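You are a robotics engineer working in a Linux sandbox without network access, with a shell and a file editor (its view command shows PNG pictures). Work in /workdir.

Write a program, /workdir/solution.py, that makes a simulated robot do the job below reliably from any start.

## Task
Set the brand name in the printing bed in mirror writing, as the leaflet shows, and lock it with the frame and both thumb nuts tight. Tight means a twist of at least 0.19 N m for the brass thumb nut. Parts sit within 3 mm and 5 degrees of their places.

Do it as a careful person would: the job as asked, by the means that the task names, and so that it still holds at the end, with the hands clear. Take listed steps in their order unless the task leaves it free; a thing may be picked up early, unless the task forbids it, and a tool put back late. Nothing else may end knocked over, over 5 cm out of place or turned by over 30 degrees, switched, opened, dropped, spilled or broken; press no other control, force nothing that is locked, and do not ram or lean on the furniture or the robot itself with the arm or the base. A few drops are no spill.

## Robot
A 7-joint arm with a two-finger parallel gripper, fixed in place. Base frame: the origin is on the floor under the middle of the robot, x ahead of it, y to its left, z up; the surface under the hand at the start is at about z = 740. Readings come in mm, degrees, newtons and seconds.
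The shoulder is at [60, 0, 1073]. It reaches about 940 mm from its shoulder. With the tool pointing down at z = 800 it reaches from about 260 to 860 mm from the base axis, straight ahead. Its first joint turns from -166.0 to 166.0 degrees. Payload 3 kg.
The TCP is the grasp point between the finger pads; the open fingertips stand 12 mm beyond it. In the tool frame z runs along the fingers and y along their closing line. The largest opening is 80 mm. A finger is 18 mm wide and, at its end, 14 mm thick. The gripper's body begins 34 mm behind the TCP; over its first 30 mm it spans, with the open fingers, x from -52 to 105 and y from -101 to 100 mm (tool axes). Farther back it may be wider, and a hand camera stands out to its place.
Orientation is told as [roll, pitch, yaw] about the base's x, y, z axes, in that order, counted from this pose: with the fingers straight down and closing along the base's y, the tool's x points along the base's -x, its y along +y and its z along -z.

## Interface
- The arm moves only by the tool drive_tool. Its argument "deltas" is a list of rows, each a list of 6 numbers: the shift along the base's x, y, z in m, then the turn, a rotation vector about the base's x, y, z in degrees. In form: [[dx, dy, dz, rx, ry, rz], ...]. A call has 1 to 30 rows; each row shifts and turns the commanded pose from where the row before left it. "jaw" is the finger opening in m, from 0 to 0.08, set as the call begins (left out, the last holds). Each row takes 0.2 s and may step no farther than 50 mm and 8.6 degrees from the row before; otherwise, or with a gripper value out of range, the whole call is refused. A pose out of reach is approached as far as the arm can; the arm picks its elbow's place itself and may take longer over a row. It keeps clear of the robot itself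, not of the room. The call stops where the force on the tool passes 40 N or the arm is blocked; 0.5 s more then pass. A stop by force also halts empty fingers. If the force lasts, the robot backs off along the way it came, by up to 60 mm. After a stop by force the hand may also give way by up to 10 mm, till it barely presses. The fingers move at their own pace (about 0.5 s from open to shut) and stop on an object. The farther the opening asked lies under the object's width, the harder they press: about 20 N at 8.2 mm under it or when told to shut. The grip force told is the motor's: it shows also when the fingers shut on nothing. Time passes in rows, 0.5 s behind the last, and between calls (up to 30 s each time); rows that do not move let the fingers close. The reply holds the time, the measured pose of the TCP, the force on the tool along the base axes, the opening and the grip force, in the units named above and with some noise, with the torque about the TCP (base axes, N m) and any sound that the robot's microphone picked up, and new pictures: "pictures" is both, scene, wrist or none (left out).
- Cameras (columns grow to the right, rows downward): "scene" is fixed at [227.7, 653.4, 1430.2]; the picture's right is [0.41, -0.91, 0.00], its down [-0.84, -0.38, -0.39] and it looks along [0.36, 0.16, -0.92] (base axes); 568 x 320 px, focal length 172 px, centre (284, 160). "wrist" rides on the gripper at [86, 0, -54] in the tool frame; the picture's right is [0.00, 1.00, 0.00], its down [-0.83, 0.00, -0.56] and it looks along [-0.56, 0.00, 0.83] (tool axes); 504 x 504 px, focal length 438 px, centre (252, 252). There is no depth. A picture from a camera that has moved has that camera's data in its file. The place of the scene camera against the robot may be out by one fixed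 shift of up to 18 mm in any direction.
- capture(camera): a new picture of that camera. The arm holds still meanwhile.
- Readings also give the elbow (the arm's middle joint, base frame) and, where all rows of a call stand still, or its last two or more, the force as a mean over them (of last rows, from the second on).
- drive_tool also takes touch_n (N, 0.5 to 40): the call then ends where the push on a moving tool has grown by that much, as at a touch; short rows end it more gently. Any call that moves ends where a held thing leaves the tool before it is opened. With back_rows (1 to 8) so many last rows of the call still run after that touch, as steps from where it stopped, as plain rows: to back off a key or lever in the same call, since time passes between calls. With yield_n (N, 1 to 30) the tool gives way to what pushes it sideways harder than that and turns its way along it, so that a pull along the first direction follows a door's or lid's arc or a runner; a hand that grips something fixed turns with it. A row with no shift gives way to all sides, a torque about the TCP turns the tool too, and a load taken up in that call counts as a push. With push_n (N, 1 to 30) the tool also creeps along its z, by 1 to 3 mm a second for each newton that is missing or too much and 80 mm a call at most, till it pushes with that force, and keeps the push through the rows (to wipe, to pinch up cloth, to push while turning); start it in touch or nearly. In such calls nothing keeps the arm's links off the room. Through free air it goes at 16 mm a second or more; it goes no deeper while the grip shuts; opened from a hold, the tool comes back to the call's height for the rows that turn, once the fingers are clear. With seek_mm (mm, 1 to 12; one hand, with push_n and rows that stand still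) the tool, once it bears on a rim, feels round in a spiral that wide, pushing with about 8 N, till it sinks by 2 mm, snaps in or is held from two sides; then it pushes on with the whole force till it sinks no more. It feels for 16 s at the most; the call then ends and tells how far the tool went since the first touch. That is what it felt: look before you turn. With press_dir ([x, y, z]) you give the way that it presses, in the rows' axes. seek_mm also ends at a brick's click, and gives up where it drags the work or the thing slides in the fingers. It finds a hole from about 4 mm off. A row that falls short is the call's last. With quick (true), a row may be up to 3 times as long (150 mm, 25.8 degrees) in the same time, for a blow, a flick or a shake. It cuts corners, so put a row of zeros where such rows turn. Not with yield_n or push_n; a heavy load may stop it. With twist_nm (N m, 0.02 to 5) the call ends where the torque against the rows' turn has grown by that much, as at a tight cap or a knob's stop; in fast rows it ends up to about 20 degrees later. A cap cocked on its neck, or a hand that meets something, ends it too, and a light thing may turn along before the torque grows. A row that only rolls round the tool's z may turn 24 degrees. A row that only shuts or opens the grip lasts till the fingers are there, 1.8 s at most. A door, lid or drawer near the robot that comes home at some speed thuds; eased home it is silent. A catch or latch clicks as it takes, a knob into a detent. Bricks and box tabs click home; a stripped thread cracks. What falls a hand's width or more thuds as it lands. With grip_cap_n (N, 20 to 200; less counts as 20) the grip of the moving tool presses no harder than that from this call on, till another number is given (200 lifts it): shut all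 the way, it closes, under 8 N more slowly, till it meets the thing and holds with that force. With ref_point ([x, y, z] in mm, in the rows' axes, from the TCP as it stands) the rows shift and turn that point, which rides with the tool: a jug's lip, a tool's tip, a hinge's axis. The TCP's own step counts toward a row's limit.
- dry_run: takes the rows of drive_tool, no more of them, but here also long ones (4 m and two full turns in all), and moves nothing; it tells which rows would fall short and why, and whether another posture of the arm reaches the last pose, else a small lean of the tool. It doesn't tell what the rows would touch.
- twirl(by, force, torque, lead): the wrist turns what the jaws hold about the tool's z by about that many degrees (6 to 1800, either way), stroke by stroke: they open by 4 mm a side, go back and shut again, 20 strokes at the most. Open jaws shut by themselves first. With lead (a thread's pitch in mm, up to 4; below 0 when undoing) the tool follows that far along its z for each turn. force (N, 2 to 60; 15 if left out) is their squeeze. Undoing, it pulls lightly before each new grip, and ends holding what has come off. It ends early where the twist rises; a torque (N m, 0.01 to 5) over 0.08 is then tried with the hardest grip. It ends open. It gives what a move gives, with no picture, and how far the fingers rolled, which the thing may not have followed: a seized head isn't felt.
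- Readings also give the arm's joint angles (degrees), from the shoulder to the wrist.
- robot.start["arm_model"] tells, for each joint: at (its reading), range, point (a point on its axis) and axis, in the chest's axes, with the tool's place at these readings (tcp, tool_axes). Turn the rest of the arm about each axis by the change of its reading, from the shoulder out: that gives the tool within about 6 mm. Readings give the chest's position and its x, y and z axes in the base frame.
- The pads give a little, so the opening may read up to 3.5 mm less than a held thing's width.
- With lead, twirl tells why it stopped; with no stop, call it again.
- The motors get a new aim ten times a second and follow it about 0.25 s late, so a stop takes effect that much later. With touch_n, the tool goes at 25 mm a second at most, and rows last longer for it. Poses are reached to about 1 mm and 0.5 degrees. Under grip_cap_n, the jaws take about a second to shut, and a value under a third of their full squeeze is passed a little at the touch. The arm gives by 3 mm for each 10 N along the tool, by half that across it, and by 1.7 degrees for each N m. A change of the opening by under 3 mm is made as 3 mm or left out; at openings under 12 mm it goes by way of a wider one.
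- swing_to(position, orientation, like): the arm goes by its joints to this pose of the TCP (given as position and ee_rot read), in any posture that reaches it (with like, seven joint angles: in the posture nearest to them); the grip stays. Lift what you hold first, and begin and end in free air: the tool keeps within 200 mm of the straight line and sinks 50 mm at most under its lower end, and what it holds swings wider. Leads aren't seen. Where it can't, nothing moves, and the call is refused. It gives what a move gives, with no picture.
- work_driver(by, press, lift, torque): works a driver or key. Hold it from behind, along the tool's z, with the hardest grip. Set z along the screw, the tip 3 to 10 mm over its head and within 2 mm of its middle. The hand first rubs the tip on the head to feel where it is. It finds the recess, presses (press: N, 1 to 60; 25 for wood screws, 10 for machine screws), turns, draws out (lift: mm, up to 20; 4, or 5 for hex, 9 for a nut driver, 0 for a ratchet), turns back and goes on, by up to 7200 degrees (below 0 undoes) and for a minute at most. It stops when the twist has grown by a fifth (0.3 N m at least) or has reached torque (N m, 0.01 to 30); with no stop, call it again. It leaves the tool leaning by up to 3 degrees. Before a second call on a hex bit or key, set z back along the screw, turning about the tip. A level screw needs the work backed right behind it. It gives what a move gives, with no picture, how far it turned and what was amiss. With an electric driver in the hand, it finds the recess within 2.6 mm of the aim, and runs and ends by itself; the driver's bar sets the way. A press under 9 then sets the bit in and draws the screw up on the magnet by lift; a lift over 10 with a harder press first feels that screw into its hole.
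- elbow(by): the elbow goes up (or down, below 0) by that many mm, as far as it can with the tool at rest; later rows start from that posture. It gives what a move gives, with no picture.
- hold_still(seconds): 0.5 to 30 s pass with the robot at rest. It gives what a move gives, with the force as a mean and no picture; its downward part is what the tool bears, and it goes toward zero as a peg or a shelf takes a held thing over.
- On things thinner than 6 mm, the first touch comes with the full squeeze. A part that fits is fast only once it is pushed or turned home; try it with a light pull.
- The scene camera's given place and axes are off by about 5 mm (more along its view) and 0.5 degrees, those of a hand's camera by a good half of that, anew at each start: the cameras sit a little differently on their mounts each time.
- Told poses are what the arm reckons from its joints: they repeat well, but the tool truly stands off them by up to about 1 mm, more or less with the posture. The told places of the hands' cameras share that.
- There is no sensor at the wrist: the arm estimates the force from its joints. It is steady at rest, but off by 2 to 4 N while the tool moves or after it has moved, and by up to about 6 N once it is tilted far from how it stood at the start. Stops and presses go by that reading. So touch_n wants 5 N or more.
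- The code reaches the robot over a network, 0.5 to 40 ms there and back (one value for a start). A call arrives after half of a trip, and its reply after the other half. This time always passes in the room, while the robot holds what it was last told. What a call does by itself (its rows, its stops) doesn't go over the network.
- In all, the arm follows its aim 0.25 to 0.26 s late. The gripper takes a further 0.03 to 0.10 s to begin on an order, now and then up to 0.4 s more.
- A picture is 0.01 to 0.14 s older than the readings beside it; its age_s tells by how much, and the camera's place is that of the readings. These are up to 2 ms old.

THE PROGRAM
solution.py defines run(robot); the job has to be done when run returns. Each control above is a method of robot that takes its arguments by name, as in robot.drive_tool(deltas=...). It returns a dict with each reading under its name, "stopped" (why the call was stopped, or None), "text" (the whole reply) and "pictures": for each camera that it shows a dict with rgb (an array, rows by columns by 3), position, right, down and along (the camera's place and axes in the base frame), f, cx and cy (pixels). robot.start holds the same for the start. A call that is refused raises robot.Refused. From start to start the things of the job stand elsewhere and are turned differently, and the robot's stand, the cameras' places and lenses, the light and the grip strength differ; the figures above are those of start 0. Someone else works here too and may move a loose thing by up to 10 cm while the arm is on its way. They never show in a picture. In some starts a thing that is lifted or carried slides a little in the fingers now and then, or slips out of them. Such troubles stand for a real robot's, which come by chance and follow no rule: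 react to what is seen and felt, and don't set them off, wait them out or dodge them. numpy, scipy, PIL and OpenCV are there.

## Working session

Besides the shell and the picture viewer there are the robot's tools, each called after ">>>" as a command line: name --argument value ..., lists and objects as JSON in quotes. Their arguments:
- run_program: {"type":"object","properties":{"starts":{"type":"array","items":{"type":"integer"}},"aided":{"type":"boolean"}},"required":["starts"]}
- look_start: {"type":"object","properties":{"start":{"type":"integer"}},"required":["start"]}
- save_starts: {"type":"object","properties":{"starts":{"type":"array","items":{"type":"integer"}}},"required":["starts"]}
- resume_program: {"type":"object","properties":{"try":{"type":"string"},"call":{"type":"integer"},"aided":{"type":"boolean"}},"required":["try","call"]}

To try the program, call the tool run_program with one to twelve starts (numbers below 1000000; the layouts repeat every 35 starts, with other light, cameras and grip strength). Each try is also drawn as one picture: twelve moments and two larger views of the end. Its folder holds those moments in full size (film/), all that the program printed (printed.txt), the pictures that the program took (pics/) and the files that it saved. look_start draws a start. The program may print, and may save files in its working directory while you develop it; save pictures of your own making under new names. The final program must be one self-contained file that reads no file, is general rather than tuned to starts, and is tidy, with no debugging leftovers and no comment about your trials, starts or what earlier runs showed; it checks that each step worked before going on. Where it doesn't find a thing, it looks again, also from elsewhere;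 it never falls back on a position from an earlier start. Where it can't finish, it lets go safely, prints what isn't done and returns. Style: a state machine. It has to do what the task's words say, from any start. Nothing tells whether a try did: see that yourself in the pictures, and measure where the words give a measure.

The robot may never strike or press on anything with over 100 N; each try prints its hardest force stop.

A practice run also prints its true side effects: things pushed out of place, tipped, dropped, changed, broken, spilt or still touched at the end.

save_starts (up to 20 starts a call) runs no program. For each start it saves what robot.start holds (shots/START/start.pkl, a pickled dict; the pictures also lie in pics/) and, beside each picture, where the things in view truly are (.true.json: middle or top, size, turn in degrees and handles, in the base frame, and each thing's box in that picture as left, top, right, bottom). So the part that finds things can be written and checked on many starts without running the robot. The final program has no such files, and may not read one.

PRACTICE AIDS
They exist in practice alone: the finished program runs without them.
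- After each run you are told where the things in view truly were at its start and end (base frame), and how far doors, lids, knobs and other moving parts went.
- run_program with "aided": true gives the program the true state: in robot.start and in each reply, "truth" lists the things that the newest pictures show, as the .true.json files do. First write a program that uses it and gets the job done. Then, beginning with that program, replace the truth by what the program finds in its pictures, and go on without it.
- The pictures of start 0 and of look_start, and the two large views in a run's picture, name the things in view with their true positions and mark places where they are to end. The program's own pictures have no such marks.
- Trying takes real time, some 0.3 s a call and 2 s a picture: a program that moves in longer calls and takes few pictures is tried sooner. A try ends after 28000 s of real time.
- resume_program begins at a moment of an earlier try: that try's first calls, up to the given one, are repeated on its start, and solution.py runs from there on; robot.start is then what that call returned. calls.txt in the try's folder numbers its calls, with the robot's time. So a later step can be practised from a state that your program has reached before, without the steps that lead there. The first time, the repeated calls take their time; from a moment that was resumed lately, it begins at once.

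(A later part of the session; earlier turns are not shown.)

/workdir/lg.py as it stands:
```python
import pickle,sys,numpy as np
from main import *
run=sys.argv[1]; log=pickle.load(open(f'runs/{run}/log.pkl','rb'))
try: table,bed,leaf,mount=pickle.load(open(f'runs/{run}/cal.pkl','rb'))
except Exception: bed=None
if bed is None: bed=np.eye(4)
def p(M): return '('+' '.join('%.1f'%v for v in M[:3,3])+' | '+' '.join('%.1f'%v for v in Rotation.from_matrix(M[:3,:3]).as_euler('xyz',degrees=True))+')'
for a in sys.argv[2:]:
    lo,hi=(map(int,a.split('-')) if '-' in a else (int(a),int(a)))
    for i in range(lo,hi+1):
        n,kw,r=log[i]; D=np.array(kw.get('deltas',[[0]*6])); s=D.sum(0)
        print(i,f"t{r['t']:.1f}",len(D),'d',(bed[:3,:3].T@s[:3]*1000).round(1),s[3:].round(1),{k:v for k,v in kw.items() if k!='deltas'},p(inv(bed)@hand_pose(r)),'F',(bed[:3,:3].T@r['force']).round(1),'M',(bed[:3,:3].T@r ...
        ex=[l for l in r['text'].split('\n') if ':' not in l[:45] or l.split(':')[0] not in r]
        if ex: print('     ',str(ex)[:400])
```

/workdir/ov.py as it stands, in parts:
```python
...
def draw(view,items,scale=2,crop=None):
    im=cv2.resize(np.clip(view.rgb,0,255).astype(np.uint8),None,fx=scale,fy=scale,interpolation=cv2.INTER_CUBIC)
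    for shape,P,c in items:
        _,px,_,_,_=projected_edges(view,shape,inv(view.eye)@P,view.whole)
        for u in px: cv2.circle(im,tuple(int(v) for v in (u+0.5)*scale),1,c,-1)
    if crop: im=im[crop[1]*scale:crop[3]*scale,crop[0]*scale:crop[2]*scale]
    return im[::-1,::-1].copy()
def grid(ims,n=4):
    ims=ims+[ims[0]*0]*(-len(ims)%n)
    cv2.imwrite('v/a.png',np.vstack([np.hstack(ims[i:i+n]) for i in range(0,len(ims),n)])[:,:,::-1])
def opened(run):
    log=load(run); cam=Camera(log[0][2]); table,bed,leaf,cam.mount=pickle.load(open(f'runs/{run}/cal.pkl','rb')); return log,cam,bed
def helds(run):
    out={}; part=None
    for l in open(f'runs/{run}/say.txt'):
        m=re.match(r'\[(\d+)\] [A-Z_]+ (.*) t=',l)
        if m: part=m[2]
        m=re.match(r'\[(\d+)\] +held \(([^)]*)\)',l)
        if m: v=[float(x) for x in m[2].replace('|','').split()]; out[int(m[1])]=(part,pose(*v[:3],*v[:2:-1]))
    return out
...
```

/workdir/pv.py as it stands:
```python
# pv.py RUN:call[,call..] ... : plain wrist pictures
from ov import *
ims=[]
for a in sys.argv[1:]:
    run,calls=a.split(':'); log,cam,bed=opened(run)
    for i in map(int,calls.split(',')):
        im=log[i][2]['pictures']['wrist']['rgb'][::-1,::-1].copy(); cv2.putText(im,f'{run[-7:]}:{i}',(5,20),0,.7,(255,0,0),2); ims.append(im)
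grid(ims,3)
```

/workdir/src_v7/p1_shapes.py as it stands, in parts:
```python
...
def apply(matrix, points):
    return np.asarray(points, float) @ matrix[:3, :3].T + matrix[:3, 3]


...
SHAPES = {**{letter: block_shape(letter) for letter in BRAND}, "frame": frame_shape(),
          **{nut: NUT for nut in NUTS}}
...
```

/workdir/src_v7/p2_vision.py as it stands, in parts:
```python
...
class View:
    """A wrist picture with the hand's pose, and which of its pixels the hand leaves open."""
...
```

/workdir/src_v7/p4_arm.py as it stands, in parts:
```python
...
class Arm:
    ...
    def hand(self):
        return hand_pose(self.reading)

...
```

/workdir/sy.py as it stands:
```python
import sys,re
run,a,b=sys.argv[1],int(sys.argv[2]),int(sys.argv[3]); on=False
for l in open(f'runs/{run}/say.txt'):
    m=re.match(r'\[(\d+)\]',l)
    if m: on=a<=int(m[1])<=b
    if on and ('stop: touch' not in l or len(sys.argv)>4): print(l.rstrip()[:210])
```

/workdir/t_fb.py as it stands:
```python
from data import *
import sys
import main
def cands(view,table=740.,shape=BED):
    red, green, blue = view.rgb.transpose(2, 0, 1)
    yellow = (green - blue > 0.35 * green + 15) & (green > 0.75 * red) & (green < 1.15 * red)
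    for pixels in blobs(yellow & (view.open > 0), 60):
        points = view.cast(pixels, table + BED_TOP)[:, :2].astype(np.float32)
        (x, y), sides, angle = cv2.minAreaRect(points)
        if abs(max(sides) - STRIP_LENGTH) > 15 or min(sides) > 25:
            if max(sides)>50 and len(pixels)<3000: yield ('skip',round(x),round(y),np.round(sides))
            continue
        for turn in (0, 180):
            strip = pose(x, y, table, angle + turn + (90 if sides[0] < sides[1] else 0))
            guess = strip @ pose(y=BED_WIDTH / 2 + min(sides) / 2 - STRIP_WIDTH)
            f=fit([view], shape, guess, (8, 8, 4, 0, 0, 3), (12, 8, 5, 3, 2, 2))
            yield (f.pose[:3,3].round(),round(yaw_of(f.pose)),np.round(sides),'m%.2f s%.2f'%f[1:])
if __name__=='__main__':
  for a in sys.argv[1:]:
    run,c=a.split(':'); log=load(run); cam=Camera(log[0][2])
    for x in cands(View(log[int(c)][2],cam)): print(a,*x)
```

```bash
cd /workdir; python3 sy.py 030_start35 48 66 t; python3 lg.py 030_start35 51-56; python3 sy.py 030_start57 52 68 t; python3 sy.py 030_start41 72 88 t;  python3 sy.py 030_start69 30 48 t; python3 sy.py 030_start39 38 58 t;
```

```text
[49]     swing_to [312.7, 453.0, 996.5] [ 32.   3.  29. 126.  -0.  57.  16.] [ 50.   3.  11. 126.   1.  56.  15.]
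[50]     seated 2 M ok (0.4 -0.2 0.5 | 0.0 0.0 0.1) m0.88
[50] LOCATE A t=127
[51]     at (-80.3 -104.7 -0.0 | 0.0 0.0 39.2) grasp (0.0 0.0 27.0 | 0.0 0.0 180.0) (36.0, 48.0, 0, True) cost 1 TRUE ([-79.9, -104.8, 15.9], 39, 0)
[51] PICK A t=130
[55]   !! Setback the part 'A' wasn't gripped
[55] RECOVER A t=142
[58] SEARCH A t=148
[60]     swing_to [212.7, 435.8, 1004.9] [ 48.  -5.  23. 133.   2.  62.  -2.] [ 64.  -5.   7. 133.   0.  62.  -1.]
[64]     swing_to [176.9, 481.8, 1004.7] [ 58.  -3.  16. 132.  13.  55.  65.] [ 75.  -3.  -1. 132.  12.  54.  66.]
[64]     at (-59.5 -167.9 0.0 | 0.0 0.0 38.5) TRUE ([-59.3, -167.7, 15.9], 39, 0)
[64] INSPECT A t=170
[66] LOCATE A t=178
51 t130.3 13 d [-133.1 -119.3  -49.3] [ -4.7  -0.7 -54. ] {'jaw': 0.08, 'pictures': 'wrist'} (-66.2 -129.3 208.8 | 0.0 10.2 116.0) F [ 0.6 -0.7  0.2] M [0.19 0.19 0.11] w 79.9  
52 t135.8 19 d [ -12.4   24.6 -111.6] [  7.4   4.7 103.3] {'jaw': 0.048, 'pictures': 'wrist'} (-79.2 -104.9 96.4 | 0.1 -0.3 -140.3) F [ 0.  -0.8  1.3] M [ 0.18 -0.07  0.21] w 47.9  
53 t136.5 1 d [ 0.6 -0.4 -9.7] [ 0.  -0.2 -0.2] {} (-78.9 -105.2 87.0 | 0.1 -0.3 -140.9) F [-0.1  0.1  0.6] M [ 0.05 -0.05  0.08] w 47.9  
54 t140.7 18 d [  0.4  -0.  -60. ] [ 0.  -0.2  0.1] {'touch_n': 7.0} (-79.3 -104.8 27.3 | -0.1 0.1 -140.8) F [0.4 0.1 1.2] M [0.18 0.02 0.15] w 47.9  
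55 t141.8 1 d [0. 0. 0.] [0. 0. 0.] {'jaw': 0.0} (-79.2 -104.8 26.9 | -0.1 0.2 -140.5) F [ 0.2 -0.4  0.4] M [0.14 0.07 0.11] w 0.0  
56 t142.7 2 d [0. 0. 0.] [0. 0. 0.] {} (-79.2 -104.8 26.9 | -0.1 0.2 -140.5) F [ 0.2 -0.2  0.6] M [0.13 0.1  0.11] w 0.0  
[52]     swing_to [342.5, 488.3, 1000.8] [ 43.  10.  18. 116.  -2.  59.  16.] [ 59.  10.   1. 116.   1.  59.  14.]
[53]     seated 2 M ok (0.2 0.4 1.0 | 0.0 0.0 0.4) m0.93
[53] LOCATE A t=141
[54]     at (-16.5 -169.4 -0.1 | 0.0 0.0 145.5) grasp (0.0 0.0 27.0 | 0.0 0.0 0.0) (36.0, 48.0, 0, True) cost 4 TRUE ([-15.7, -168.5, 15.8], 145, 0)
[54] PICK A t=145
[58]   !! Setback the part 'A' wasn't gripped
[58] RECOVER A t=155
[61] SEARCH A t=161
[65]     at (-80.8 -138.1 0.0 | 0.0 0.0 142.2) TRUE ([-80.0, -136.7, 15.8], 142, 0)
[65] INSPECT A t=179
[67] LOCATE A t=187
[68]     at (-81.1 -136.7 -0.0 | 0.0 0.0 142.1) grasp (0.0 0.0 27.0 | 0.0 0.0 0.0) (36.0, 48.0, 0, True) cost 4 TRUE ([-80.4, -136.3, 15.9], 142, 0)
[68] PICK A t=190
[73]     seated 2 A ok (-0.8 0.8 0.8 | 0.0 0.0 -0.1) m0.78
[73] LOCATE R t=192
[74]     at (-1.0 -112.0 -0.1 | 0.0 0.0 -80.7) grasp (-0.1 0.0 27.0 | 0.0 0.0 180.0) (36.0, 48.0, 0, True) cost 0 TRUE ([-1.4, -111.9, 15.5], -81, 0)
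[74] PICK R t=195
[78]   !! Setback the part 'R' wasn't gripped
[78] RECOVER R t=204
[81] SEARCH R t=211
[86]     swing_to [461.2, 280.3, 1005.6] [ 16.  -4.  16. 132.  13.  55.  64.] [ 31.  -4.   1. 132.  12.  55.  65.]
[86]     at (27.2 -178.4 -0.0 | 0.0 0.0 -87.6) TRUE ([26.7, -177.9, 15.5], -87, 0)
[86] INSPECT R t=230
[88] LOCATE R t=237
[32]     swing_to [435.4, 163.3, 1069.2] [ 43. -12. -18. 129.  -3.  82.   3.] [ 23. -11.   0. 129.   0.  82.   0.]
[32]     loose ['M', 'T', 'A', 'L', 'O', 'R', 'C', 'I', 'first nut', 'second nut', 'frame']
[32] LOCATE M t=82
[33]     at (-222.6 -104.3 -0.1 | 0.0 0.0 -79.3) grasp (0.0 0.0 27.0 | 0.0 0.0 180.0) (36.0, 48.0, 0, True) cost 0 TRUE ([-222.2, -105.1, 15.6], -79, 0)
[33] PICK M t=90
[37]   !! Setback the part 'M' wasn't gripped
[37] RECOVER M t=99
[40] SEARCH M t=105
[42]     swing_to [55.3, 465.1, 1004.8] [ 53.  -5.  37. 132.   3.  62.  -2.] [ 88.  -4.   2. 132.   0.  62.   0.]
[45]     at (-189.6 -11.5 -0.1 | 0.0 0.0 -83.4) TRUE ([-189.8, -11.7, 15.6], -84, 0)
[45] INSPECT M t=125
[46] LOCATE M t=129
[47]     at (-190.8 -11.7 -0.1 | 0.0 0.0 -83.1) grasp (0.0 0.0 17.0 | 0.0 0.0 -90.0) (30.0, 42.0, 0, False) cost 21 TRUE ([-190.2, -12.0, 15.6], -84, 0)
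[47] PICK M t=131
[39]     swing_to [176.0, 729.3, 1002.0] [  63.   35.   24.   84.  -22.   56. -144.] [  79.   32.    4.   85.   -7.   54. -152.]
[42]     swing_to [105.8, 680.1, 1001.8] [105.  32. -27.  87.  25.  70.  59.] [84. 29.  0. 88. 11. 67. 67.]
[42]     at (-255.7 -27.8 -0.1 | 0.0 0.0 79.9) TRUE ([-255.1, -28.6, 15.3], 80, 0)
[42] INSPECT M t=119
[43] LOCATE M t=123
[44]     at (-255.2 -28.0 -0.1 | 0.0 0.0 79.9) grasp (0.0 0.0 27.0 | 0.0 0.0 180.0) (36.0, 48.0, 0, True) cost 1 TRUE ([-254.8, -28.6, 15.3], 80, 0)
[44] PICK M t=126
[48]   !! Setback the part 'M' wasn't gripped
[48] RECOVER M t=138
[51] SEARCH M t=145
[54]     swing_to [184.2, 701.1, 1002.5] [  59.   30.   26.   92.  -21.   53. -144.] [  78.   28.    4.   93.   -7.   51. -152.]
[57]     swing_to [113.9, 653.2, 1000.7] [103.  26. -24.  95.  22.  66.  60.] [82. 24.  1. 96. 10. 64. 67.]
[57]     at (-251.3 -118.2 -0.1 | 0.0 0.0 79.0) TRUE ([-251.3, -118.4, 15.3], 79, 0)
[57] INSPECT M t=168
[58] LOCATE M t=172
```

```bash
cd /workdir; python3 sy.py 030_start43 0 20 t; J=1 python3 lg.py 030_start43 8-14; python3 sy.py 030_start62 158 190 t; python3 lg.py 030_start62 163-183
```

```text
[0] FIND_BED  t=0
[4]     swing_to [524.9, -10.2, 1108.5] [ 24. -11. -24. 122.  -4.  78.   3.] [ -1. -10.  -0. 122.   0.  77.  -0.]
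[6]     swing_to [227.8, 433.0, 1110.2] [ 32. -12.  34. 122.   6.  78.  -5.] [ 68. -10.   0. 122.   0.  78.   0.]
[9]     swing_to [434.7, -274.6, 1109.4] [ 11. -14. -44. 122.  -9.  78.   8.] [-36. -10.  -1. 122.  -0.  78.   0.]
[11]     swing_to [-51.0, 451.1, 1110.0] [ 53. -15.  47. 122.  10.  79.  -8.] [105. -10.  -1. 122.   0.  77.   0.]
[12]   !! Setback the arm was stopped on its way
[12] RECOVER  t=37
[15] FIND_BED  t=39
[19]     swing_to [284.1, 407.9, 1109.2] [ 84. -10. -22. 122.  -4.  78.   3.] [ 61. -10.   0. 122.  -0.  78.   0.]
[20] FIND_LEAFLET  t=50
8 t23.2 27 d [ 510.7 -535.    -2.7] [   0.    0. -165.] {'jaw': 0.08, 'pictures': 'wrist'} (604.0 -541.1 369.6 | 0.0 10.0 9.1) F [0.3 2.1 0.9] M [-0.33  0.02  0.11] w 80.1  [11, -14, -44, 122, -9, 78, 8]
9 t25.3 1 d [0. 0. 0.] [0 0 0] {'position': [434.2, -274.3, 1109.6], 'orientation': [0.0, 10.0, -36.2], 'like': [-36.22548925668477, 0.0, 0.0, 122.1, 0.0, 77.63761259916095, 0.04577154792843885]} (604.5 -541.0 369.4 | -0.1 10.0 9.1) F [ 1.2 -0.1  1.6] M [-0.04  0.02  0.21] w 80.1  [-36, -10, -1, 122, 0, 78, 0]
10 t31.6 27 d [-8.580e+02  1.657e+02 -2.000e-01] [1.000e-01 0.000e+00 1.398e+02] {'jaw': 0.08, 'pictures': 'wrist'} (-253.3 -376.1 369.6 | -0.0 10.0 148.8) F [1.6 0.4 1.4] M [0.05 0.12 0.03] w 80.1  [53, -15, 47, 122, 10, 79, -8]
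11 t33.8 1 d [0. 0. 0.] [0 0 0] {'position': [-51.5, 451.1, 1109.6], 'orientation': [0.0, 10.0, 103.5], 'like': [103.844048048887, 0.0, 0.0, 121.9, 0.0, 77.64091462802674, 0.26530885350018707]} (-252.9 -375.8 370.0 | 0.1 9.8 148.8) F [1.3 1.8 1.6] M [-0.23  0.13  0.08] w 80.1  [105, -10, -1, 122, 0, 77, 0]
12 t36.7 29 d [ 8.171e+02 -4.415e+02 -8.000e-01] [-1.000e-01  1.000e-01 -1.748e+02] {'jaw': 0.08, 'pictures': 'wrist'} (58.9 -544.8 369.3 | -0.0 10.0 82.1) F [0.4 0.3 0.7] M [-0.21  0.06  0.07] w 80.1  [85, -88, -2, 167, 6, 108, 50]
      ["out of reach, approached as far as the arm can: row 12 (row 12: the arm would meet the robot's body; short by 31.0 mm and 6.0 degrees)"]
13 t37.6 2 d [0. 0. 0.] [0. 0. 0.] {} (58.9 -544.6 369.7 | -0.1 10.0 82.2) F [0.3 0.4 0.6] M [-0.22  0.06  0.09] w 80.1  [85, -88, -2, 167, 6, 108, 50]
14 t38.3 1 d [0. 0. 0.] [0. 0. 0.] {'jaw': 0.08} (58.9 -544.6 369.7 | -0.1 10.0 82.2) F [0.4 0.4 0.5] M [-0.2   0.08  0.07] w 80.1  [85, -88, -2, 167, 6, 108, 50]
[158]     seated 2 C ok (0.5 0.8 0.0 | 0.0 0.0 0.1) m0.85
[158] LOCATE O t=371
[159]     at (209.8 -2.6 -0.1 | 0.0 0.0 -156.5) grasp (0.0 0.0 27.0 | 0.0 0.0 180.0) (36.0, 48.0, 0, True) cost 1 TRUE ([209.9, -2.7, 15.1], 24, 0)
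[159] PICK O t=375
[164]     held (1.1 0.0 -26.0 | 0.1 0.4 -179.9) change (0.2 0.0 0.3 | -0.1 -0.5 0.1) m0.68 s0.95
[164]     width 35.3 force 35.8 [-1.9, -0.8, -0.9]
[164] SET O t=388
[165]     held (2.1 0.0 -36.7 | 0.0 3.5 -179.8) change (-0.4 0.0 -10.8 | 0.1 -3.1 0.2) m0.66 s1.00
[165]     bed change (-0.8 -0.2 0.0 | 0.0 0.0 -0.1) m0.53 s0.44
[166]     stop: touch [708.5, 258.3, 821.1] [-2.0, -0.3, 1.6] 35.0
[168]     stop: stopped in row 1: the force on the tool passed its limit at 40 N (the readings are from after the stop); the c [709.1, 261.8, 813.3] [-1.9, -0.3, -1.9] 35.0
[174]     stop: stopped in row 1: the force on the tool passed its limit at 41 N (the readings are from after the stop); the c [709.5, 257.7, 804.9] [-0.9, 0.3, 0.5] 35.3
[175]     stop: touch [709.5, 258.3, 804.6] [-1.3, -0.3, 0.5] 35.3
[175]     jiggle
[177]     stop: touch [710.7, 257.8, 804.0] [-2.3, -0.4, 1.5] 35.3
[177]     jiggle
[179]     stop: touch [710.6, 258.3, 803.3] [-1.6, -0.2, 0.0] 35.3
[179]     jiggle
[181]     stop: touch [710.6, 258.2, 803.3] [-2.9, -0.4, 2.2] 35.3
[181]   !! Setback the part 'O' didn't go into its seat
[181] RECOVER O t=418
[183] SET O t=421
[184]   !! Setback the part 'O' isn't seen in the hand
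[184] RECOVER O t=423
[186] SHIFT O t=426
[189]     stop: touch [611.2, 262.1, 767.9] [-2.3, 0.0, 1.1] 35.3
163 t386.5 1 d [0. 0. 0.] [0. 0. 0.] {'jaw': 0.0} (210.6 -2.4 26.3 | -0.1 -0.1 24.0) F [-1.4 -1.6 -0.3] M [ 0.16 -0.3   0.07] w 35.3  
164 t388.1 5 d [ 0.  0. 57.] [ 0. -0.  0.] {'pictures': 'wrist'} (210.8 -2.6 83.4 | -0.1 -0.1 24.0) F [ 0.8 -1.9 -0.9] M [ 0.21  0.13 -0.02] w 35.3  
165 t394.1 26 d [-268.9    2.6   -2.4] [  0.    0.4 156. ] {'pictures': 'wrist'} (-57.9 0.0 81.5 | 0.0 0.5 -179.8) F [ 0.2 -1.7  0.3] M [ 0.12 -0.08 -0.18] w 35.0  
166 t396.2 8 d [ -1.9  -0.  -20.5] [-3.  -0.  -0.3] {'touch_n': 7.0} (-57.8 0.3 80.2 | -0.1 1.2 -180.0) F [ 0.3 -2.   1.6] M [-0.05  0.01 -0.13] w 35.0 STOP 
167 t397.0 1 d [  0.8  -0.2 -19.4] [-2.3  0.1 -0.2] {} (-61.7 0.4 77.6 | -0.2 3.4 179.6) F [-3.6 -9.6 25.8] M [ 0.19 -0.21  0.  ] w 35.0  
168 t397.8 1 d [  4.7  -0.3 -16.8] [-0.1  0.2  0.2] {} (-61.3 0.9 72.4 | -0.4 3.7 179.5) F [ 0.3 -1.9 -1.9] M [ 0.13 -0.04  0.11] w 35.0 STOP 
169 t398.6 1 d [  4.3  -0.8 -11.6] [0.2 0.4 0.3] {} (-60.9 1.7 72.4 | -0.4 3.1 -179.9) F [-1.9 -4.9 18. ] M [-0.08 -0.09 -0.04] w 35.0  
170 t399.3 1 d [  3.9  -1.6 -11.6] [-0.4  0.4 -0.3] {} (-57.2 2.6 65.1 | -0.6 3.6 179.7) F [-1.8 -0.7 22. ] M [ 0.3  -0.25  0.16] w 35.3  
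171 t400.1 1 d [ 0.2 -2.5 -4.3] [0.1 0.6 0. ] {} (-57.7 2.6 64.2 | -0.4 3.6 179.9) F [-3.6  4.1 26.8] M [ 0.26 -0.33  0.21] w 35.3  
172 t400.9 1 d [ 0.7 -2.5 -3.4] [ 0.1  0.4 -0.1] {} (-57.7 2.5 64.2 | -0.4 3.5 179.6) F [-4.6  8.2 31.6] M [ 0.32 -0.4   0.23] w 35.3  
173 t401.6 1 d [ 0.7 -2.4 -3.4] [0.  0.4 0.2] {} (-56.9 1.6 64.4 | -0.3 3.2 179.9) F [-6.   9.8 36.8] M [ 0.18 -0.39  0.1 ] w 35.3  
174 t402.5 1 d [-0.  -0.7 -1.8] [-0.2  0.2 -0.1] {} (-57.2 1.3 64.0 | -0.2 3.7 179.8) F [-0.3 -0.9  0.5] M [-0.03 -0.09 -0.08] w 35.3 STOP 
175 t403.6 8 d [  0.    0.  -18.2] [ 0. -0.  0.] {'touch_n': 7.0} (-57.8 1.3 63.7 | -0.2 3.7 179.8) F [ 0.3 -1.3  0.5] M [-0.01 -0.09 -0.15] w 35.3 STOP 
176 t407.5 17 d [0. 0. 0.] [ 0. -0. -0.] {'push_n': 6.0} (-57.8 3.0 62.8 | -0.4 3.6 179.8) F [-0.3 -2.2  5.1] M [ 0.12  0.12 -0.07] w 35.3  
177 t408.6 7 d [  0.   0. -17.] [ 0. -0.  0.] {'touch_n': 7.0} (-57.3 2.5 63.1 | -0.3 3.6 179.8) F [ 0.4 -2.3  1.5] M [0.1  0.17 0.04] w 35.3 STOP 
178 t412.5 17 d [ 0. -0.  0.] [ 0. -0. -0.] {'push_n': 6.0} (-57.8 2.5 62.3 | -0.2 3.8 179.5) F [ 0.1 -1.9  5.4] M [ 0.05  0.02 -0.11] w 35.3  
179 t413.6 7 d [  0.    0.  -16.5] [ 0. -0.  0.] {'touch_n': 7.0} (-57.8 2.4 62.4 | -0.1 3.8 179.6) F [ 0.2 -1.6  0. ] M [ 0.17  0.08 -0.22] w 35.3 STOP 
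180 t417.5 17 d [-0. -0. -0.] [-0. -0. -0.] {'push_n': 6.0} (-57.9 2.4 62.3 | -0.5 3.7 179.6) F [-2.2 -0.9  5. ] M [ 0.16 -0.04 -0.06] w 35.3  
181 t418.5 7 d [  0.    0.  -16.5] [ 0. -0. -0.] {'touch_n': 7.0} (-57.7 2.4 62.4 | -0.4 3.7 179.5) F [ 0.4 -2.9  2.2] M [ 0.22  0.02 -0.15] w 35.3 STOP 
182 t419.5 2 d [0. 0. 0.] [0. 0. 0.] {} (-57.5 1.5 62.4 | -0.4 3.7 179.5) F [-0.5 -1.9  0.8] M [ 0.21  0.11 -0.15] w 35.3  
183 t421.3 3 d [ 0.   0.  31.6] [-0.  0.  0.] {'touch_n': 15.0} (-56.4 2.1 93.3 | -0.4 3.7 179.5) F [ 0.5 -1.9 -0.5] M [0.02 0.   0.06] w 35.3  
```

```bash
cd /workdir; cat > t_held.py <<'E'
from ov import *
ims=[]
for a in sys.argv[1:]:
  run,cs=a.split(':'); log,cam,bed=opened(run); H=helds(run)
  for i in map(int,cs.split(',')):
    v=View(log[i][2],cam); k=max(k for k in H if k<=i); part,h=H[k]
    ims.append(draw(v,[(SHAPES[part],v.hand@h,(0,255,255))] if k==i else [],3,(152,274,352,504)))
    T=[t for t in log[i][2].get('truth',[]) if f'letter {part.lower()} ' in t['name']]
    print(i,part,[(np.round(apply(inv(v.hand),t['centre']),1),t['tilt']) for t in T], np.round(apply(h,[0,0,16]),1))
grid(ims,3)
E
python3 t_held.py 030_start62:164,165,184
```

```text
164 O [(array([  0.4,  -0.8, -11.3]), 0)] [  1.   0. -10.]
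165 O [(array([ -0.2,   0.2, -22.4]), 3)] [  1.1  -0.  -20.7]
184 O [(array([-1.7,  0.4, -8.8]), 25)] [  1.1  -0.  -20.7]
```

View /workdir/v/a.png

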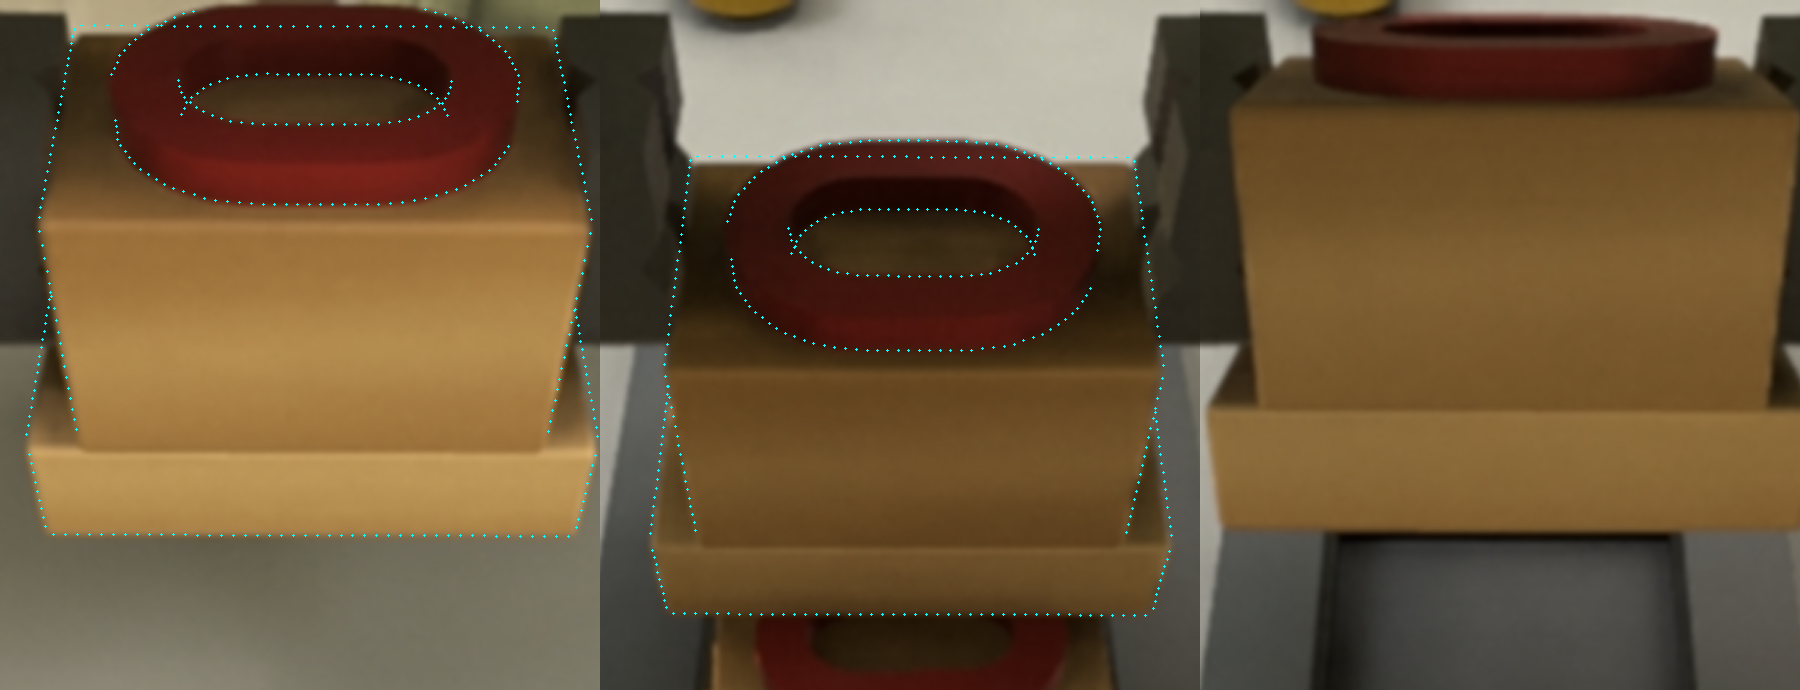

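```bash
cd /workdir; python3 sy.py 030_start62 244 300 t | grep -v seated; python3 lg.py 030_start62 259-264;  python3 sy.py 030_start68 200 256 t | grep -v seated; python3 lg.py 030_start68 220-225 244-253; python3 sy.py 030_start39 266 280 t | grep -v seated; python3 lg.py 030_start39 271-278
```

```text
[245] SEARCH frame t=567
[246]     at (-145.3 132.0 12.6 | 1.7 5.1 -170.5) grasp (-119.1 5.2 15.4 | 0.0 -20.0 -90.0) (53.8, 65.8, 7, False) cost 31 TRUE ([-145.6, 132.7, 14.1], -170, 5) ([-7.6, 113.5, 6.1], -3, 0)
[246] PICK frame t=570
[251]     width 53.6 force 36.0 [-1.5, -1.1, -1.9]
[251] SHIFT frame t=582
[253]     stop: touch [587.9, 225.3, 754.5] [-0.9, -0.2, -0.4] 53.6
[256]     to (-144.1 -119.6 0.0 | 0.0 0.0 180.0) TRUE ([-144.0, -119.3, 1.1], 180, 0) ([-8.6, 113.5, 6.1], -3, 0)
[256] INSPECT frame t=595
[258] LOCATE frame t=602
[259]     at (-144.9 -117.7 0.0 | -0.0 -0.0 180.0) grasp (0.0 0.0 13.0 | 0.0 0.0 0.0) (56.0, 68.0, 4, True) cost 6 TRUE ([-144.5, -118.6, 1.1], 180, 0) ([-8.6, 113.8, 6.1], -3, 0)
[259] PICK frame t=605
[263]     stop: stopped in row 1: the force on the tool passed its limit at 40 N (the readings are from after the stop); the c [591.0, 344.1, 752.8] [-2.9, -0.2, -0.6] 15.6
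[263]   !! Setback the part 'frame' wasn't gripped
[263] RECOVER frame t=615
[266] SEARCH frame t=622
[269]     swing_to [649.6, 353.1, 1042.7] [  10.   23.   25.   96.  -16.   55. -147.] [  30.   21.    2.   97.   -6.   53. -153.]
[272]     swing_to [540.7, 380.6, 1041.4] [ 51.  15. -17. 103.  15.  66.  65.] [ 36.  14.  -1. 104.  11.  66.  68.]
[272]     at (-81.1 -94.0 0.0 | 0.0 0.0 0.4) TRUE ([-80.4, -93.9, 1.1], -179, 0) ([-8.6, 113.8, 6.1], -3, 0)
[272] INSPECT frame t=643
[274] LOCATE frame t=651
[275]     at (-80.2 -94.5 0.0 | 0.0 0.0 0.6) grasp (-119.1 0.0 13.0 | 0.0 0.0 90.0) (53.8, 65.8, 7, False) cost 22 TRUE ([-79.7, -94.5, 1.1], -179, 0) ([-8.3, 113.3, 6.1], -3, 0)
[275] PICK frame t=654
[278]     stop: touch [613.4, 400.0, 753.0] [-1.7, -0.7, 1.1] 65.4
[281]     width 53.2 force 35.8 [-1.1, -0.2, -2.1]
[281] SHIFT frame t=667
[283]     stop: touch [588.4, 463.2, 753.3] [-1.2, -0.6, -0.5] 53.2
[286]     to (-143.9 -119.8 0.0 | 0.0 0.0 0.0) TRUE ([-143.7, -121.4, 1.1], 180, 0)
[286] INSPECT frame t=679
[288] LOCATE frame t=686
[289]     at (-144.6 -120.6 0.0 | 0.0 0.0 -0.1) grasp (0.0 0.0 13.0 | 0.0 0.0 180.0) (56.0, 68.0, 4, True) cost 6 TRUE ([-144.2, -121.2, 1.1], 180, 0) ([-8.4, 113.4, 6.1], -3, 0)
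[289] PICK frame t=690
[294]     held (-0.4 0.1 -12.3 | 0.1 -0.6 -180.0) change (-0.0 0.1 0.2 | -0.1 0.4 0.0) m0.84 s0.51
[294]     width 55.1 force 35.9 [-1.3, -0.9, -1.6]
[294] SET frame t=702
[295]     held (-0.4 0.1 -12.3 | 0.2 -0.5 180.0) change (-0.0 -0.0 -0.0 | -0.2 -0.1 -0.1) m0.85 s0.51
259 t604.9 12 d [-173.2 -160.3   44.3] [ -4.1   2.7 -47. ] {'jaw': 0.08, 'pictures': 'wrist'} (-109.8 -170.4 300.7 | -0.1 10.0 123.0) F [ 0.7 -2.5  1. ] M [ 0.32  0.04 -0.07] w 79.4  
260 t608.5 13 d [ -33.9   52.2 -217.8] [ 8.5 -4.5 57.2] {'jaw': 0.068, 'pictures': 'wrist'} (-143.1 -118.6 83.1 | 0.0 0.1 -179.7) F [-0.3 -1.8  1.1] M [0.21 0.   0.09] w 67.6  
261 t609.3 1 d [ -0.4  -0.1 -10.1] [ 0.   0.  -0.1] {} (-144.0 -118.4 73.3 | 0.0 0.1 -179.7) F [ 0.  -1.4  0.5] M [-0.04 -0.09 -0.05] w 67.6  
262 t613.7 19 d [  0.   -0.1 -64.2] [ 0.  0. -0.] {'touch_n': 7.0} (-144.4 -117.9 11.8 | 0.0 0.0 -179.7) F [ 0.8 -1.5  5.4] M [ 0.38  0.09 -0.06] w 67.6  
263 t614.7 1 d [0. 0. 0.] [0. 0. 0.] {'jaw': 0.0} (-143.6 -117.2 11.9 | 0.0 0.0 -179.7) F [ 0.2 -2.9 -0.6] M [ 0.28  0.   -0.08] w 15.6 STOP 
264 t615.6 2 d [0. 0. 0.] [0. 0. 0.] {} (-143.5 -117.5 11.9 | 0.0 0.0 -179.7) F [ 0.5 -2.5 -1.4] M [ 0.29  0.03 -0.11] w 15.6  
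[201] SEARCH frame t=471
[206]     swing_to [351.3, 689.1, 1047.2] [ 74.  45. -18.  56.  22.  85.  66.] [65. 44.  0. 56. 10. 83. 71.]
[206]     at (-89.1 160.8 7.4 | 17.9 -0.0 -179.7) grasp (-119.1 2.4 14.4 | 0.0 -10.0 -90.0) (53.8, 65.8, 7, False) cost 25 TRUE ([-89.0, 162.2, 11.5], 180, 17) ([-0.7, 114.7, 7.5], 0, 0)
[206] PICK frame t=492
[211]     width 53.5 force 43.7 [-1.2, 1.4, -2.4]
[211] SHIFT frame t=504
[213]     stop: touch [169.0, 597.7, 751.2] [0.1, -0.7, -1.7] 53.5
[216]     to (-262.4 36.8 0.0 | 0.0 0.0 120.0) TRUE ([-263.7, 37.1, 2.5], 120, 0) ([-0.7, 114.7, 7.5], 0, 0)
[216] INSPECT frame t=518
[218] LOCATE frame t=526
[219]     at (-263.2 36.9 0.0 | 0.0 -0.0 120.2) grasp (-16.0 0.0 13.0 | 0.0 0.0 0.0) (56.0, 68.0, 4, True) cost 2 TRUE ([-263.5, 36.8, 2.5], 120, 0) ([-0.5, 114.9, 7.5], 0, 0)
[219] PICK frame t=529
[223]     stop: stopped in row 1: the force on the tool passed its limit at 40 N (the readings are from after the stop); the c [195.7, 697.0, 751.2] [-1.9, 1.1, -0.6] 55.2
[224]   !! Setback the part 'frame' isn't seen in the hand
[224] RECOVER frame t=540
[226] SHIFT frame t=544
[228]     stop: touch [195.9, 696.8, 751.0] [-0.3, -0.3, 2.2] 56.1
[231]     to (-262.3 36.9 0.0 | 0.0 0.0 120.0) TRUE ([-262.8, 37.6, 2.5], 120, 0)
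[231] INSPECT frame t=554
[233] LOCATE frame t=562
[234]     at (-263.1 36.8 0.0 | 0.0 -0.0 120.3) grasp (16.0 -0.0 13.0 | 0.0 0.0 180.0) (56.0, 68.0, 4, True) cost 4 TRUE ([-262.9, 37.1, 2.5], 120, 0) ([-0.7, 114.6, 7.5], 0, 0)
[234] PICK frame t=565
[239]     held (15.9 -0.2 -12.1 | 0.2 -0.2 179.7) change (-0.6 -0.0 -0.3 | -0.2 0.3 -0.3) m0.84 s0.53
[239]     width 55.2 force 44.0 [-0.5, 0.5, -0.6]
[239] SET frame t=580
[240]     held (16.4 -0.3 -12.2 | 0.2 0.0 179.6) change (0.4 -0.1 -0.1 | 0.0 -0.2 -0.1) m0.87 s0.53
[251]     stop: stopped in row 1: the force on the tool passed its limit at 40 N (the readings are from after the stop); the c [370.3, 489.4, 773.3] [-0.6, -0.3, 1.2] 68.2
[253] INSPECT frame t=600
[255] LOCATE first nut t=608
[256]     at (195.3 5.2 0.0 | 0.0 0.0 45.1) grasp (0.0 0.0 14.0 | 0.0 0.0 0.0) (25.0, 37.0, 0, True) cost 0 TRUE ([-157.7, -158.7, 7.5], -96, 0) ([195.0, 5.0, 7.5], 11, 0)
[256] PICK first nut t=612
220 t532.6 11 d [ -22.9   40.  -216.2] [ 9.8 -2.3 -3.7] {'jaw': 0.068, 'pictures': 'wrist'} (-254.8 22.4 83.8 | 0.2 -0.2 120.4) F [ 0.7 -1.1 -1.1] M [ 0.23 -0.01 -0.12] w 68.0  
221 t533.4 1 d [  0.5   0.3 -10.4] [-0.1 -0.1  0.1] {} (-254.9 23.6 73.5 | 0.2 -0.2 120.4) F [ 1.2 -1.5 -0.3] M [ 0.23  0.11 -0.06] w 68.0  
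222 t537.7 19 d [  0.2  -0.3 -64.3] [-0.1 -0.1  0.1] {'touch_n': 7.0} (-254.4 22.9 11.7 | 0.0 0.1 120.6) F [-0.8 -2.8  4.9] M [ 0.24 -0.4   0.01] w 68.0  
223 t538.5 1 d [0. 0. 0.] [0. 0. 0.] {'jaw': 0.0} (-254.4 23.0 11.7 | 0.0 0.1 120.6) F [-2.1 -0.6 -0.6] M [ 0.18 -0.3  -0.09] w 55.2 STOP 
224 t540.5 7 d [ 0.  0. 76.] [-0. -0. -0.] {'pictures': 'wrist'} (-254.7 23.2 87.9 | 0.0 0.1 120.6) F [-0.6 -1.3 -0.5] M [ 0.23 -0.13 -0.01] w 56.1  
225 t542.2 2 d [0. 0. 0.] [0. 0. 0.] {} (-254.6 23.3 87.7 | 0.0 0.1 120.6) F [-0.6 -1.3 -0.5] M [ 0.23 -0.13 -0.01] w 56.1  
244 t590.1 1 d [ 0.2 -0.2  0.1] [ 0.1  0.1 -0. ] {} (16.3 -0.0 58.4 | 0.2 0.3 -179.5) F [ 1.3  0.9 -1.5] M [ 0.04  0.04 -0.05] w 55.2  
245 t590.9 1 d [ 0.1  0.3 -0.1] [ 0.1  0.1 -0. ] {} (16.5 1.3 58.3 | 0.2 -0.1 -179.5) F [ 0.9  0.6 -1.3] M [ 0.01 -0.05 -0.08] w 55.2  
246 t591.6 1 d [ 0.  -0.3 -0. ] [-0. -0. -0.] {} (16.5 1.2 58.3 | 0.2 -0.1 -179.5) F [ 0.8  0.6 -1.2] M [ 0.02 -0.06 -0.08] w 55.2  
247 t592.4 1 d [ 0.  -0.3 -0. ] [-0. -0. -0.] {} (16.5 -0.0 57.9 | 0.2 -0.1 -179.5) F [ 0.7  0.7 -1. ] M [-0.01 -0.01 -0.11] w 55.2  
248 t593.1 1 d [0.1 0.3 0.2] [-0. -0. -0.] {} (16.5 0.2 58.6 | 0.2 -0.1 -179.5) F [ 0.5  0.6 -1.4] M [ 0.04 -0.01 -0.16] w 55.2  
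249 t593.9 1 d [ 0.   0.2 -0.2] [-0. -0. -0.] {} (16.7 1.3 58.0 | 0.2 -0.1 -179.5) F [ 0.8  0.6 -1.5] M [ 0.06  0.02 -0.14] w 55.2  
250 t596.5 10 d [  0.    0.  -26.4] [ 0. -0.  0.] {'touch_n': 7.0} (16.6 1.4 34.0 | 0.1 -0.1 -179.5) F [-0.3  0.3  2.4] M [ 0.12  0.04 -0.04] w 55.2  
251 t597.3 1 d [0. 0. 0.] [0. 0. 0.] {'jaw': 0.068} (15.9 0.7 33.8 | 0.1 0.4 -179.4) F [-0.2 -0.6  1.2] M [ 0.21 -0.08  0.  ] w 68.2 STOP 
252 t599.0 6 d [-0.1  0.  12. ] [ 0. -0. -0.] {'touch_n': 10.0} (16.3 1.1 45.5 | 0.1 0.3 -179.5) F [ 0.9 -0.4 -0.2] M [ 0.19  0.09 -0.08] w 68.2  
253 t600.2 3 d [-0.4  0.1 58. ] [-0.  0.  0.] {} (15.5 1.0 103.5 | 0.1 0.3 -179.5) F [-0.1  0.1 -0.9] M [ 0.13 -0.13 -0.12] w 68.2  
[268]     stop: touch [557.0, 371.7, 752.7] [0.5, 0.3, 0.4] 67.7
[271]     held (15.7 0.1 -12.0 | -0.0 -0.2 -179.8) change (-0.4 0.1 0.1 | 0.0 0.0 0.2) m0.85 s0.53
[271]     width 55.3 force 32.3 [1.4, 0.5, -1.8]
[271] SET frame t=678
[272]     held (16.1 0.1 -12.2 | 0.2 -0.3 -179.9) change (0.4 0.0 -0.2 | -0.3 0.1 -0.1) m0.89 s0.54
[275]     stop: stopped in row 10: the force on the tool passed its limit at 40 N (the readings are from after the stop); the  [370.5, 489.5, 774.7] [1.8, 0.4, -1.8] 55.3
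[278] INSPECT frame t=692
[280] LOCATE first nut t=700
271 t678.5 7 d [ 0.   0.  75.9] [0. 0. 0.] {'pictures': 'wrist'} (230.3 48.6 88.0 | 0.0 -0.1 79.9) F [ 0.6  1.3 -1.8] M [-0.03  0.2  -0.13] w 55.3  
272 t682.9 19 d [-215.5  -48.7   -2.1] [  0.1  -0.  100. ] {'pictures': 'wrist'} (15.3 0.4 85.6 | 0.0 -0.3 179.7) F [ 1.8  1.3 -2.3] M [-0.13  0.14 -0.01] w 55.3  
273 t685.5 10 d [  0.1  -0.2 -27.7] [-0.1  0.2  0.1] {'touch_n': 7.0} (15.3 -0.1 57.5 | 0.0 -0.3 179.7) F [ 1.3  2.5 -1.2] M [-0.2   0.16  0.02] w 55.3  
274 t686.2 1 d [-0.1 -0.   0.3] [-0.1  0.1  0.1] {} (15.3 -0.1 57.2 | 0.0 -0.3 -179.8) F [ 1.3  2.4 -1.2] M [-0.14  0.2   0.02] w 55.3  
275 t688.7 10 d [  0.   0. -26.] [-0. -0. -0.] {'touch_n': 7.0} (14.9 -0.1 34.1 | 0.0 -0.3 -179.9) F [ 1.   1.6 -1.8] M [-0.16  0.2  -0.14] w 55.3 STOP 
276 t689.7 1 d [0. 0. 0.] [0. 0. 0.] {'jaw': 0.068} (14.9 -0.2 34.2 | -0.1 -0.2 -179.9) F [ 1.1  1.3 -0.6] M [-0.15  0.23 -0.09] w 68.2  
277 t691.4 6 d [ 0.1 -0.  12. ] [-0. -0. -0.] {'touch_n': 10.0} (14.6 -0.5 46.1 | -0.1 -0.3 -179.9) F [0.6 1.3 0.2] M [-0.04  0.16 -0.12] w 68.2  
278 t692.5 3 d [ 0.3 -0.1 58. ] [-0.  0.  0.] {} (15.1 -0.8 104.4 | -0.1 -0.2 -179.9) F [ 1.2  1.9 -1.4] M [-0.18  0.14 -0.15] w 68.2  
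```

```bash
cd /workdir; python3 t_fb.py 030_start43:2 030_start43:3 030_start43:5 030_start43:7 030_start43:17 030_start43:18; python3 lg.py 030_start43 2-7 16-20 | cut -c1-140; python3 pv.py 030_start43:2,3,5,7,17,18
```

```text
030_start43:5 [350. 490. 737.] 135 [11. 80.] m0.45 s1.00
030_start43:5 [398. 539. 742.] -45 [11. 80.] m0.89 s0.96
030_start43:7 [347. 493. 742.] 134 [ 5. 77.] m0.35 s1.00
030_start43:7 [394. 539. 743.] -45 [ 5. 77.] m0.43 s1.00
030_start43:18 [349. 488. 739.] 135 [ 9. 78.] m0.44 s1.00
030_start43:18 [398. 537. 743.] -45 [ 9. 78.] m0.89 s1.00
2 t3.4 10 d [13.2 73.9 18.7] [-2.9  9.5 33.7] {'jaw': 0.08, 'pictures': 'wrist'} (234.3 -157.7 368.6 | -0.2 10.1 78.8) F [0.7 0.  0.4] M [-0
3 t6.3 12 d [ 245.8 -132.8    0.3] [  0.1  -0.  -34.9] {'jaw': 0.08, 'pictures': 'wrist'} (480.0 -290.7 368.7 | 0.1 9.8 44.2) F [-1.  -0.7  
4 t7.9 1 d [0. 0. 0.] [0 0 0] {'position': [525.0, -10.0, 1108.7], 'orientation': [0.1, 9.8, -1.1], 'like': [-1.2214125836343592, 0.0, 0.0, 
5 t12.2 19 d [-524.3  101.4    0.7] [-0.2  0.1 69.7] {'jaw': 0.08, 'pictures': 'wrist'} (-44.4 -189.8 370.1 | -0.0 10.1 113.8) F [-0.1  1.4 
6 t13.9 1 d [0. 0. 0.] [0 0 0] {'position': [227.9, 433.7, 1110.1], 'orientation': [0.0, 10.1, 68.5], 'like': [68.81694838895683, 0.0, 0.0, 
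7 t17.3 14 d [138.7 184.4   1.5] [ 0.1  0.1 60.2] {'jaw': 0.08, 'pictures': 'wrist'} (94.1 -5.0 372.1 | -0.1 10.0 173.9) F [-2.2 -0.2  1.7] 
16 t39.7 1 d [0. 0. 0.] [-0. -0.  0.] {} (58.8 -544.7 369.7 | -0.1 10.0 82.2) F [0.1 0.4 0.5] M [-0.22  0.05  0.08] w 80.1  
17 t43.0 14 d [-277.2  220.1   -0.5] [ 0.   0.1 59.2] {'jaw': 0.08, 'pictures': 'wrist'} (-217.8 -324.8 368.5 | -0.0 10.4 141.0) F [-0.3  0.
18 t45.9 12 d [231.6 156.6   0.4] [  0.2  -0.  -34.8] {'jaw': 0.08, 'pictures': 'wrist'} (13.8 -167.9 369.2 | -0.1 10.0 106.5) F [-0.   0.7 
19 t47.4 1 d [0. 0. 0.] [0 0 0] {'position': [284.4, 407.7, 1109.2], 'orientation': [-0.1, 10.0, 61.2], 'like': [61.18880705406643, 0.0, 0.0
20 t50.5 13 d [ 80.  148.5   2.8] [-0.   0.1 59.9] {'jaw': 0.08, 'pictures': 'wrist'} (93.6 -18.9 372.3 | 0.0 10.2 166.3) F [0.1 0.8 1. ] M 
```

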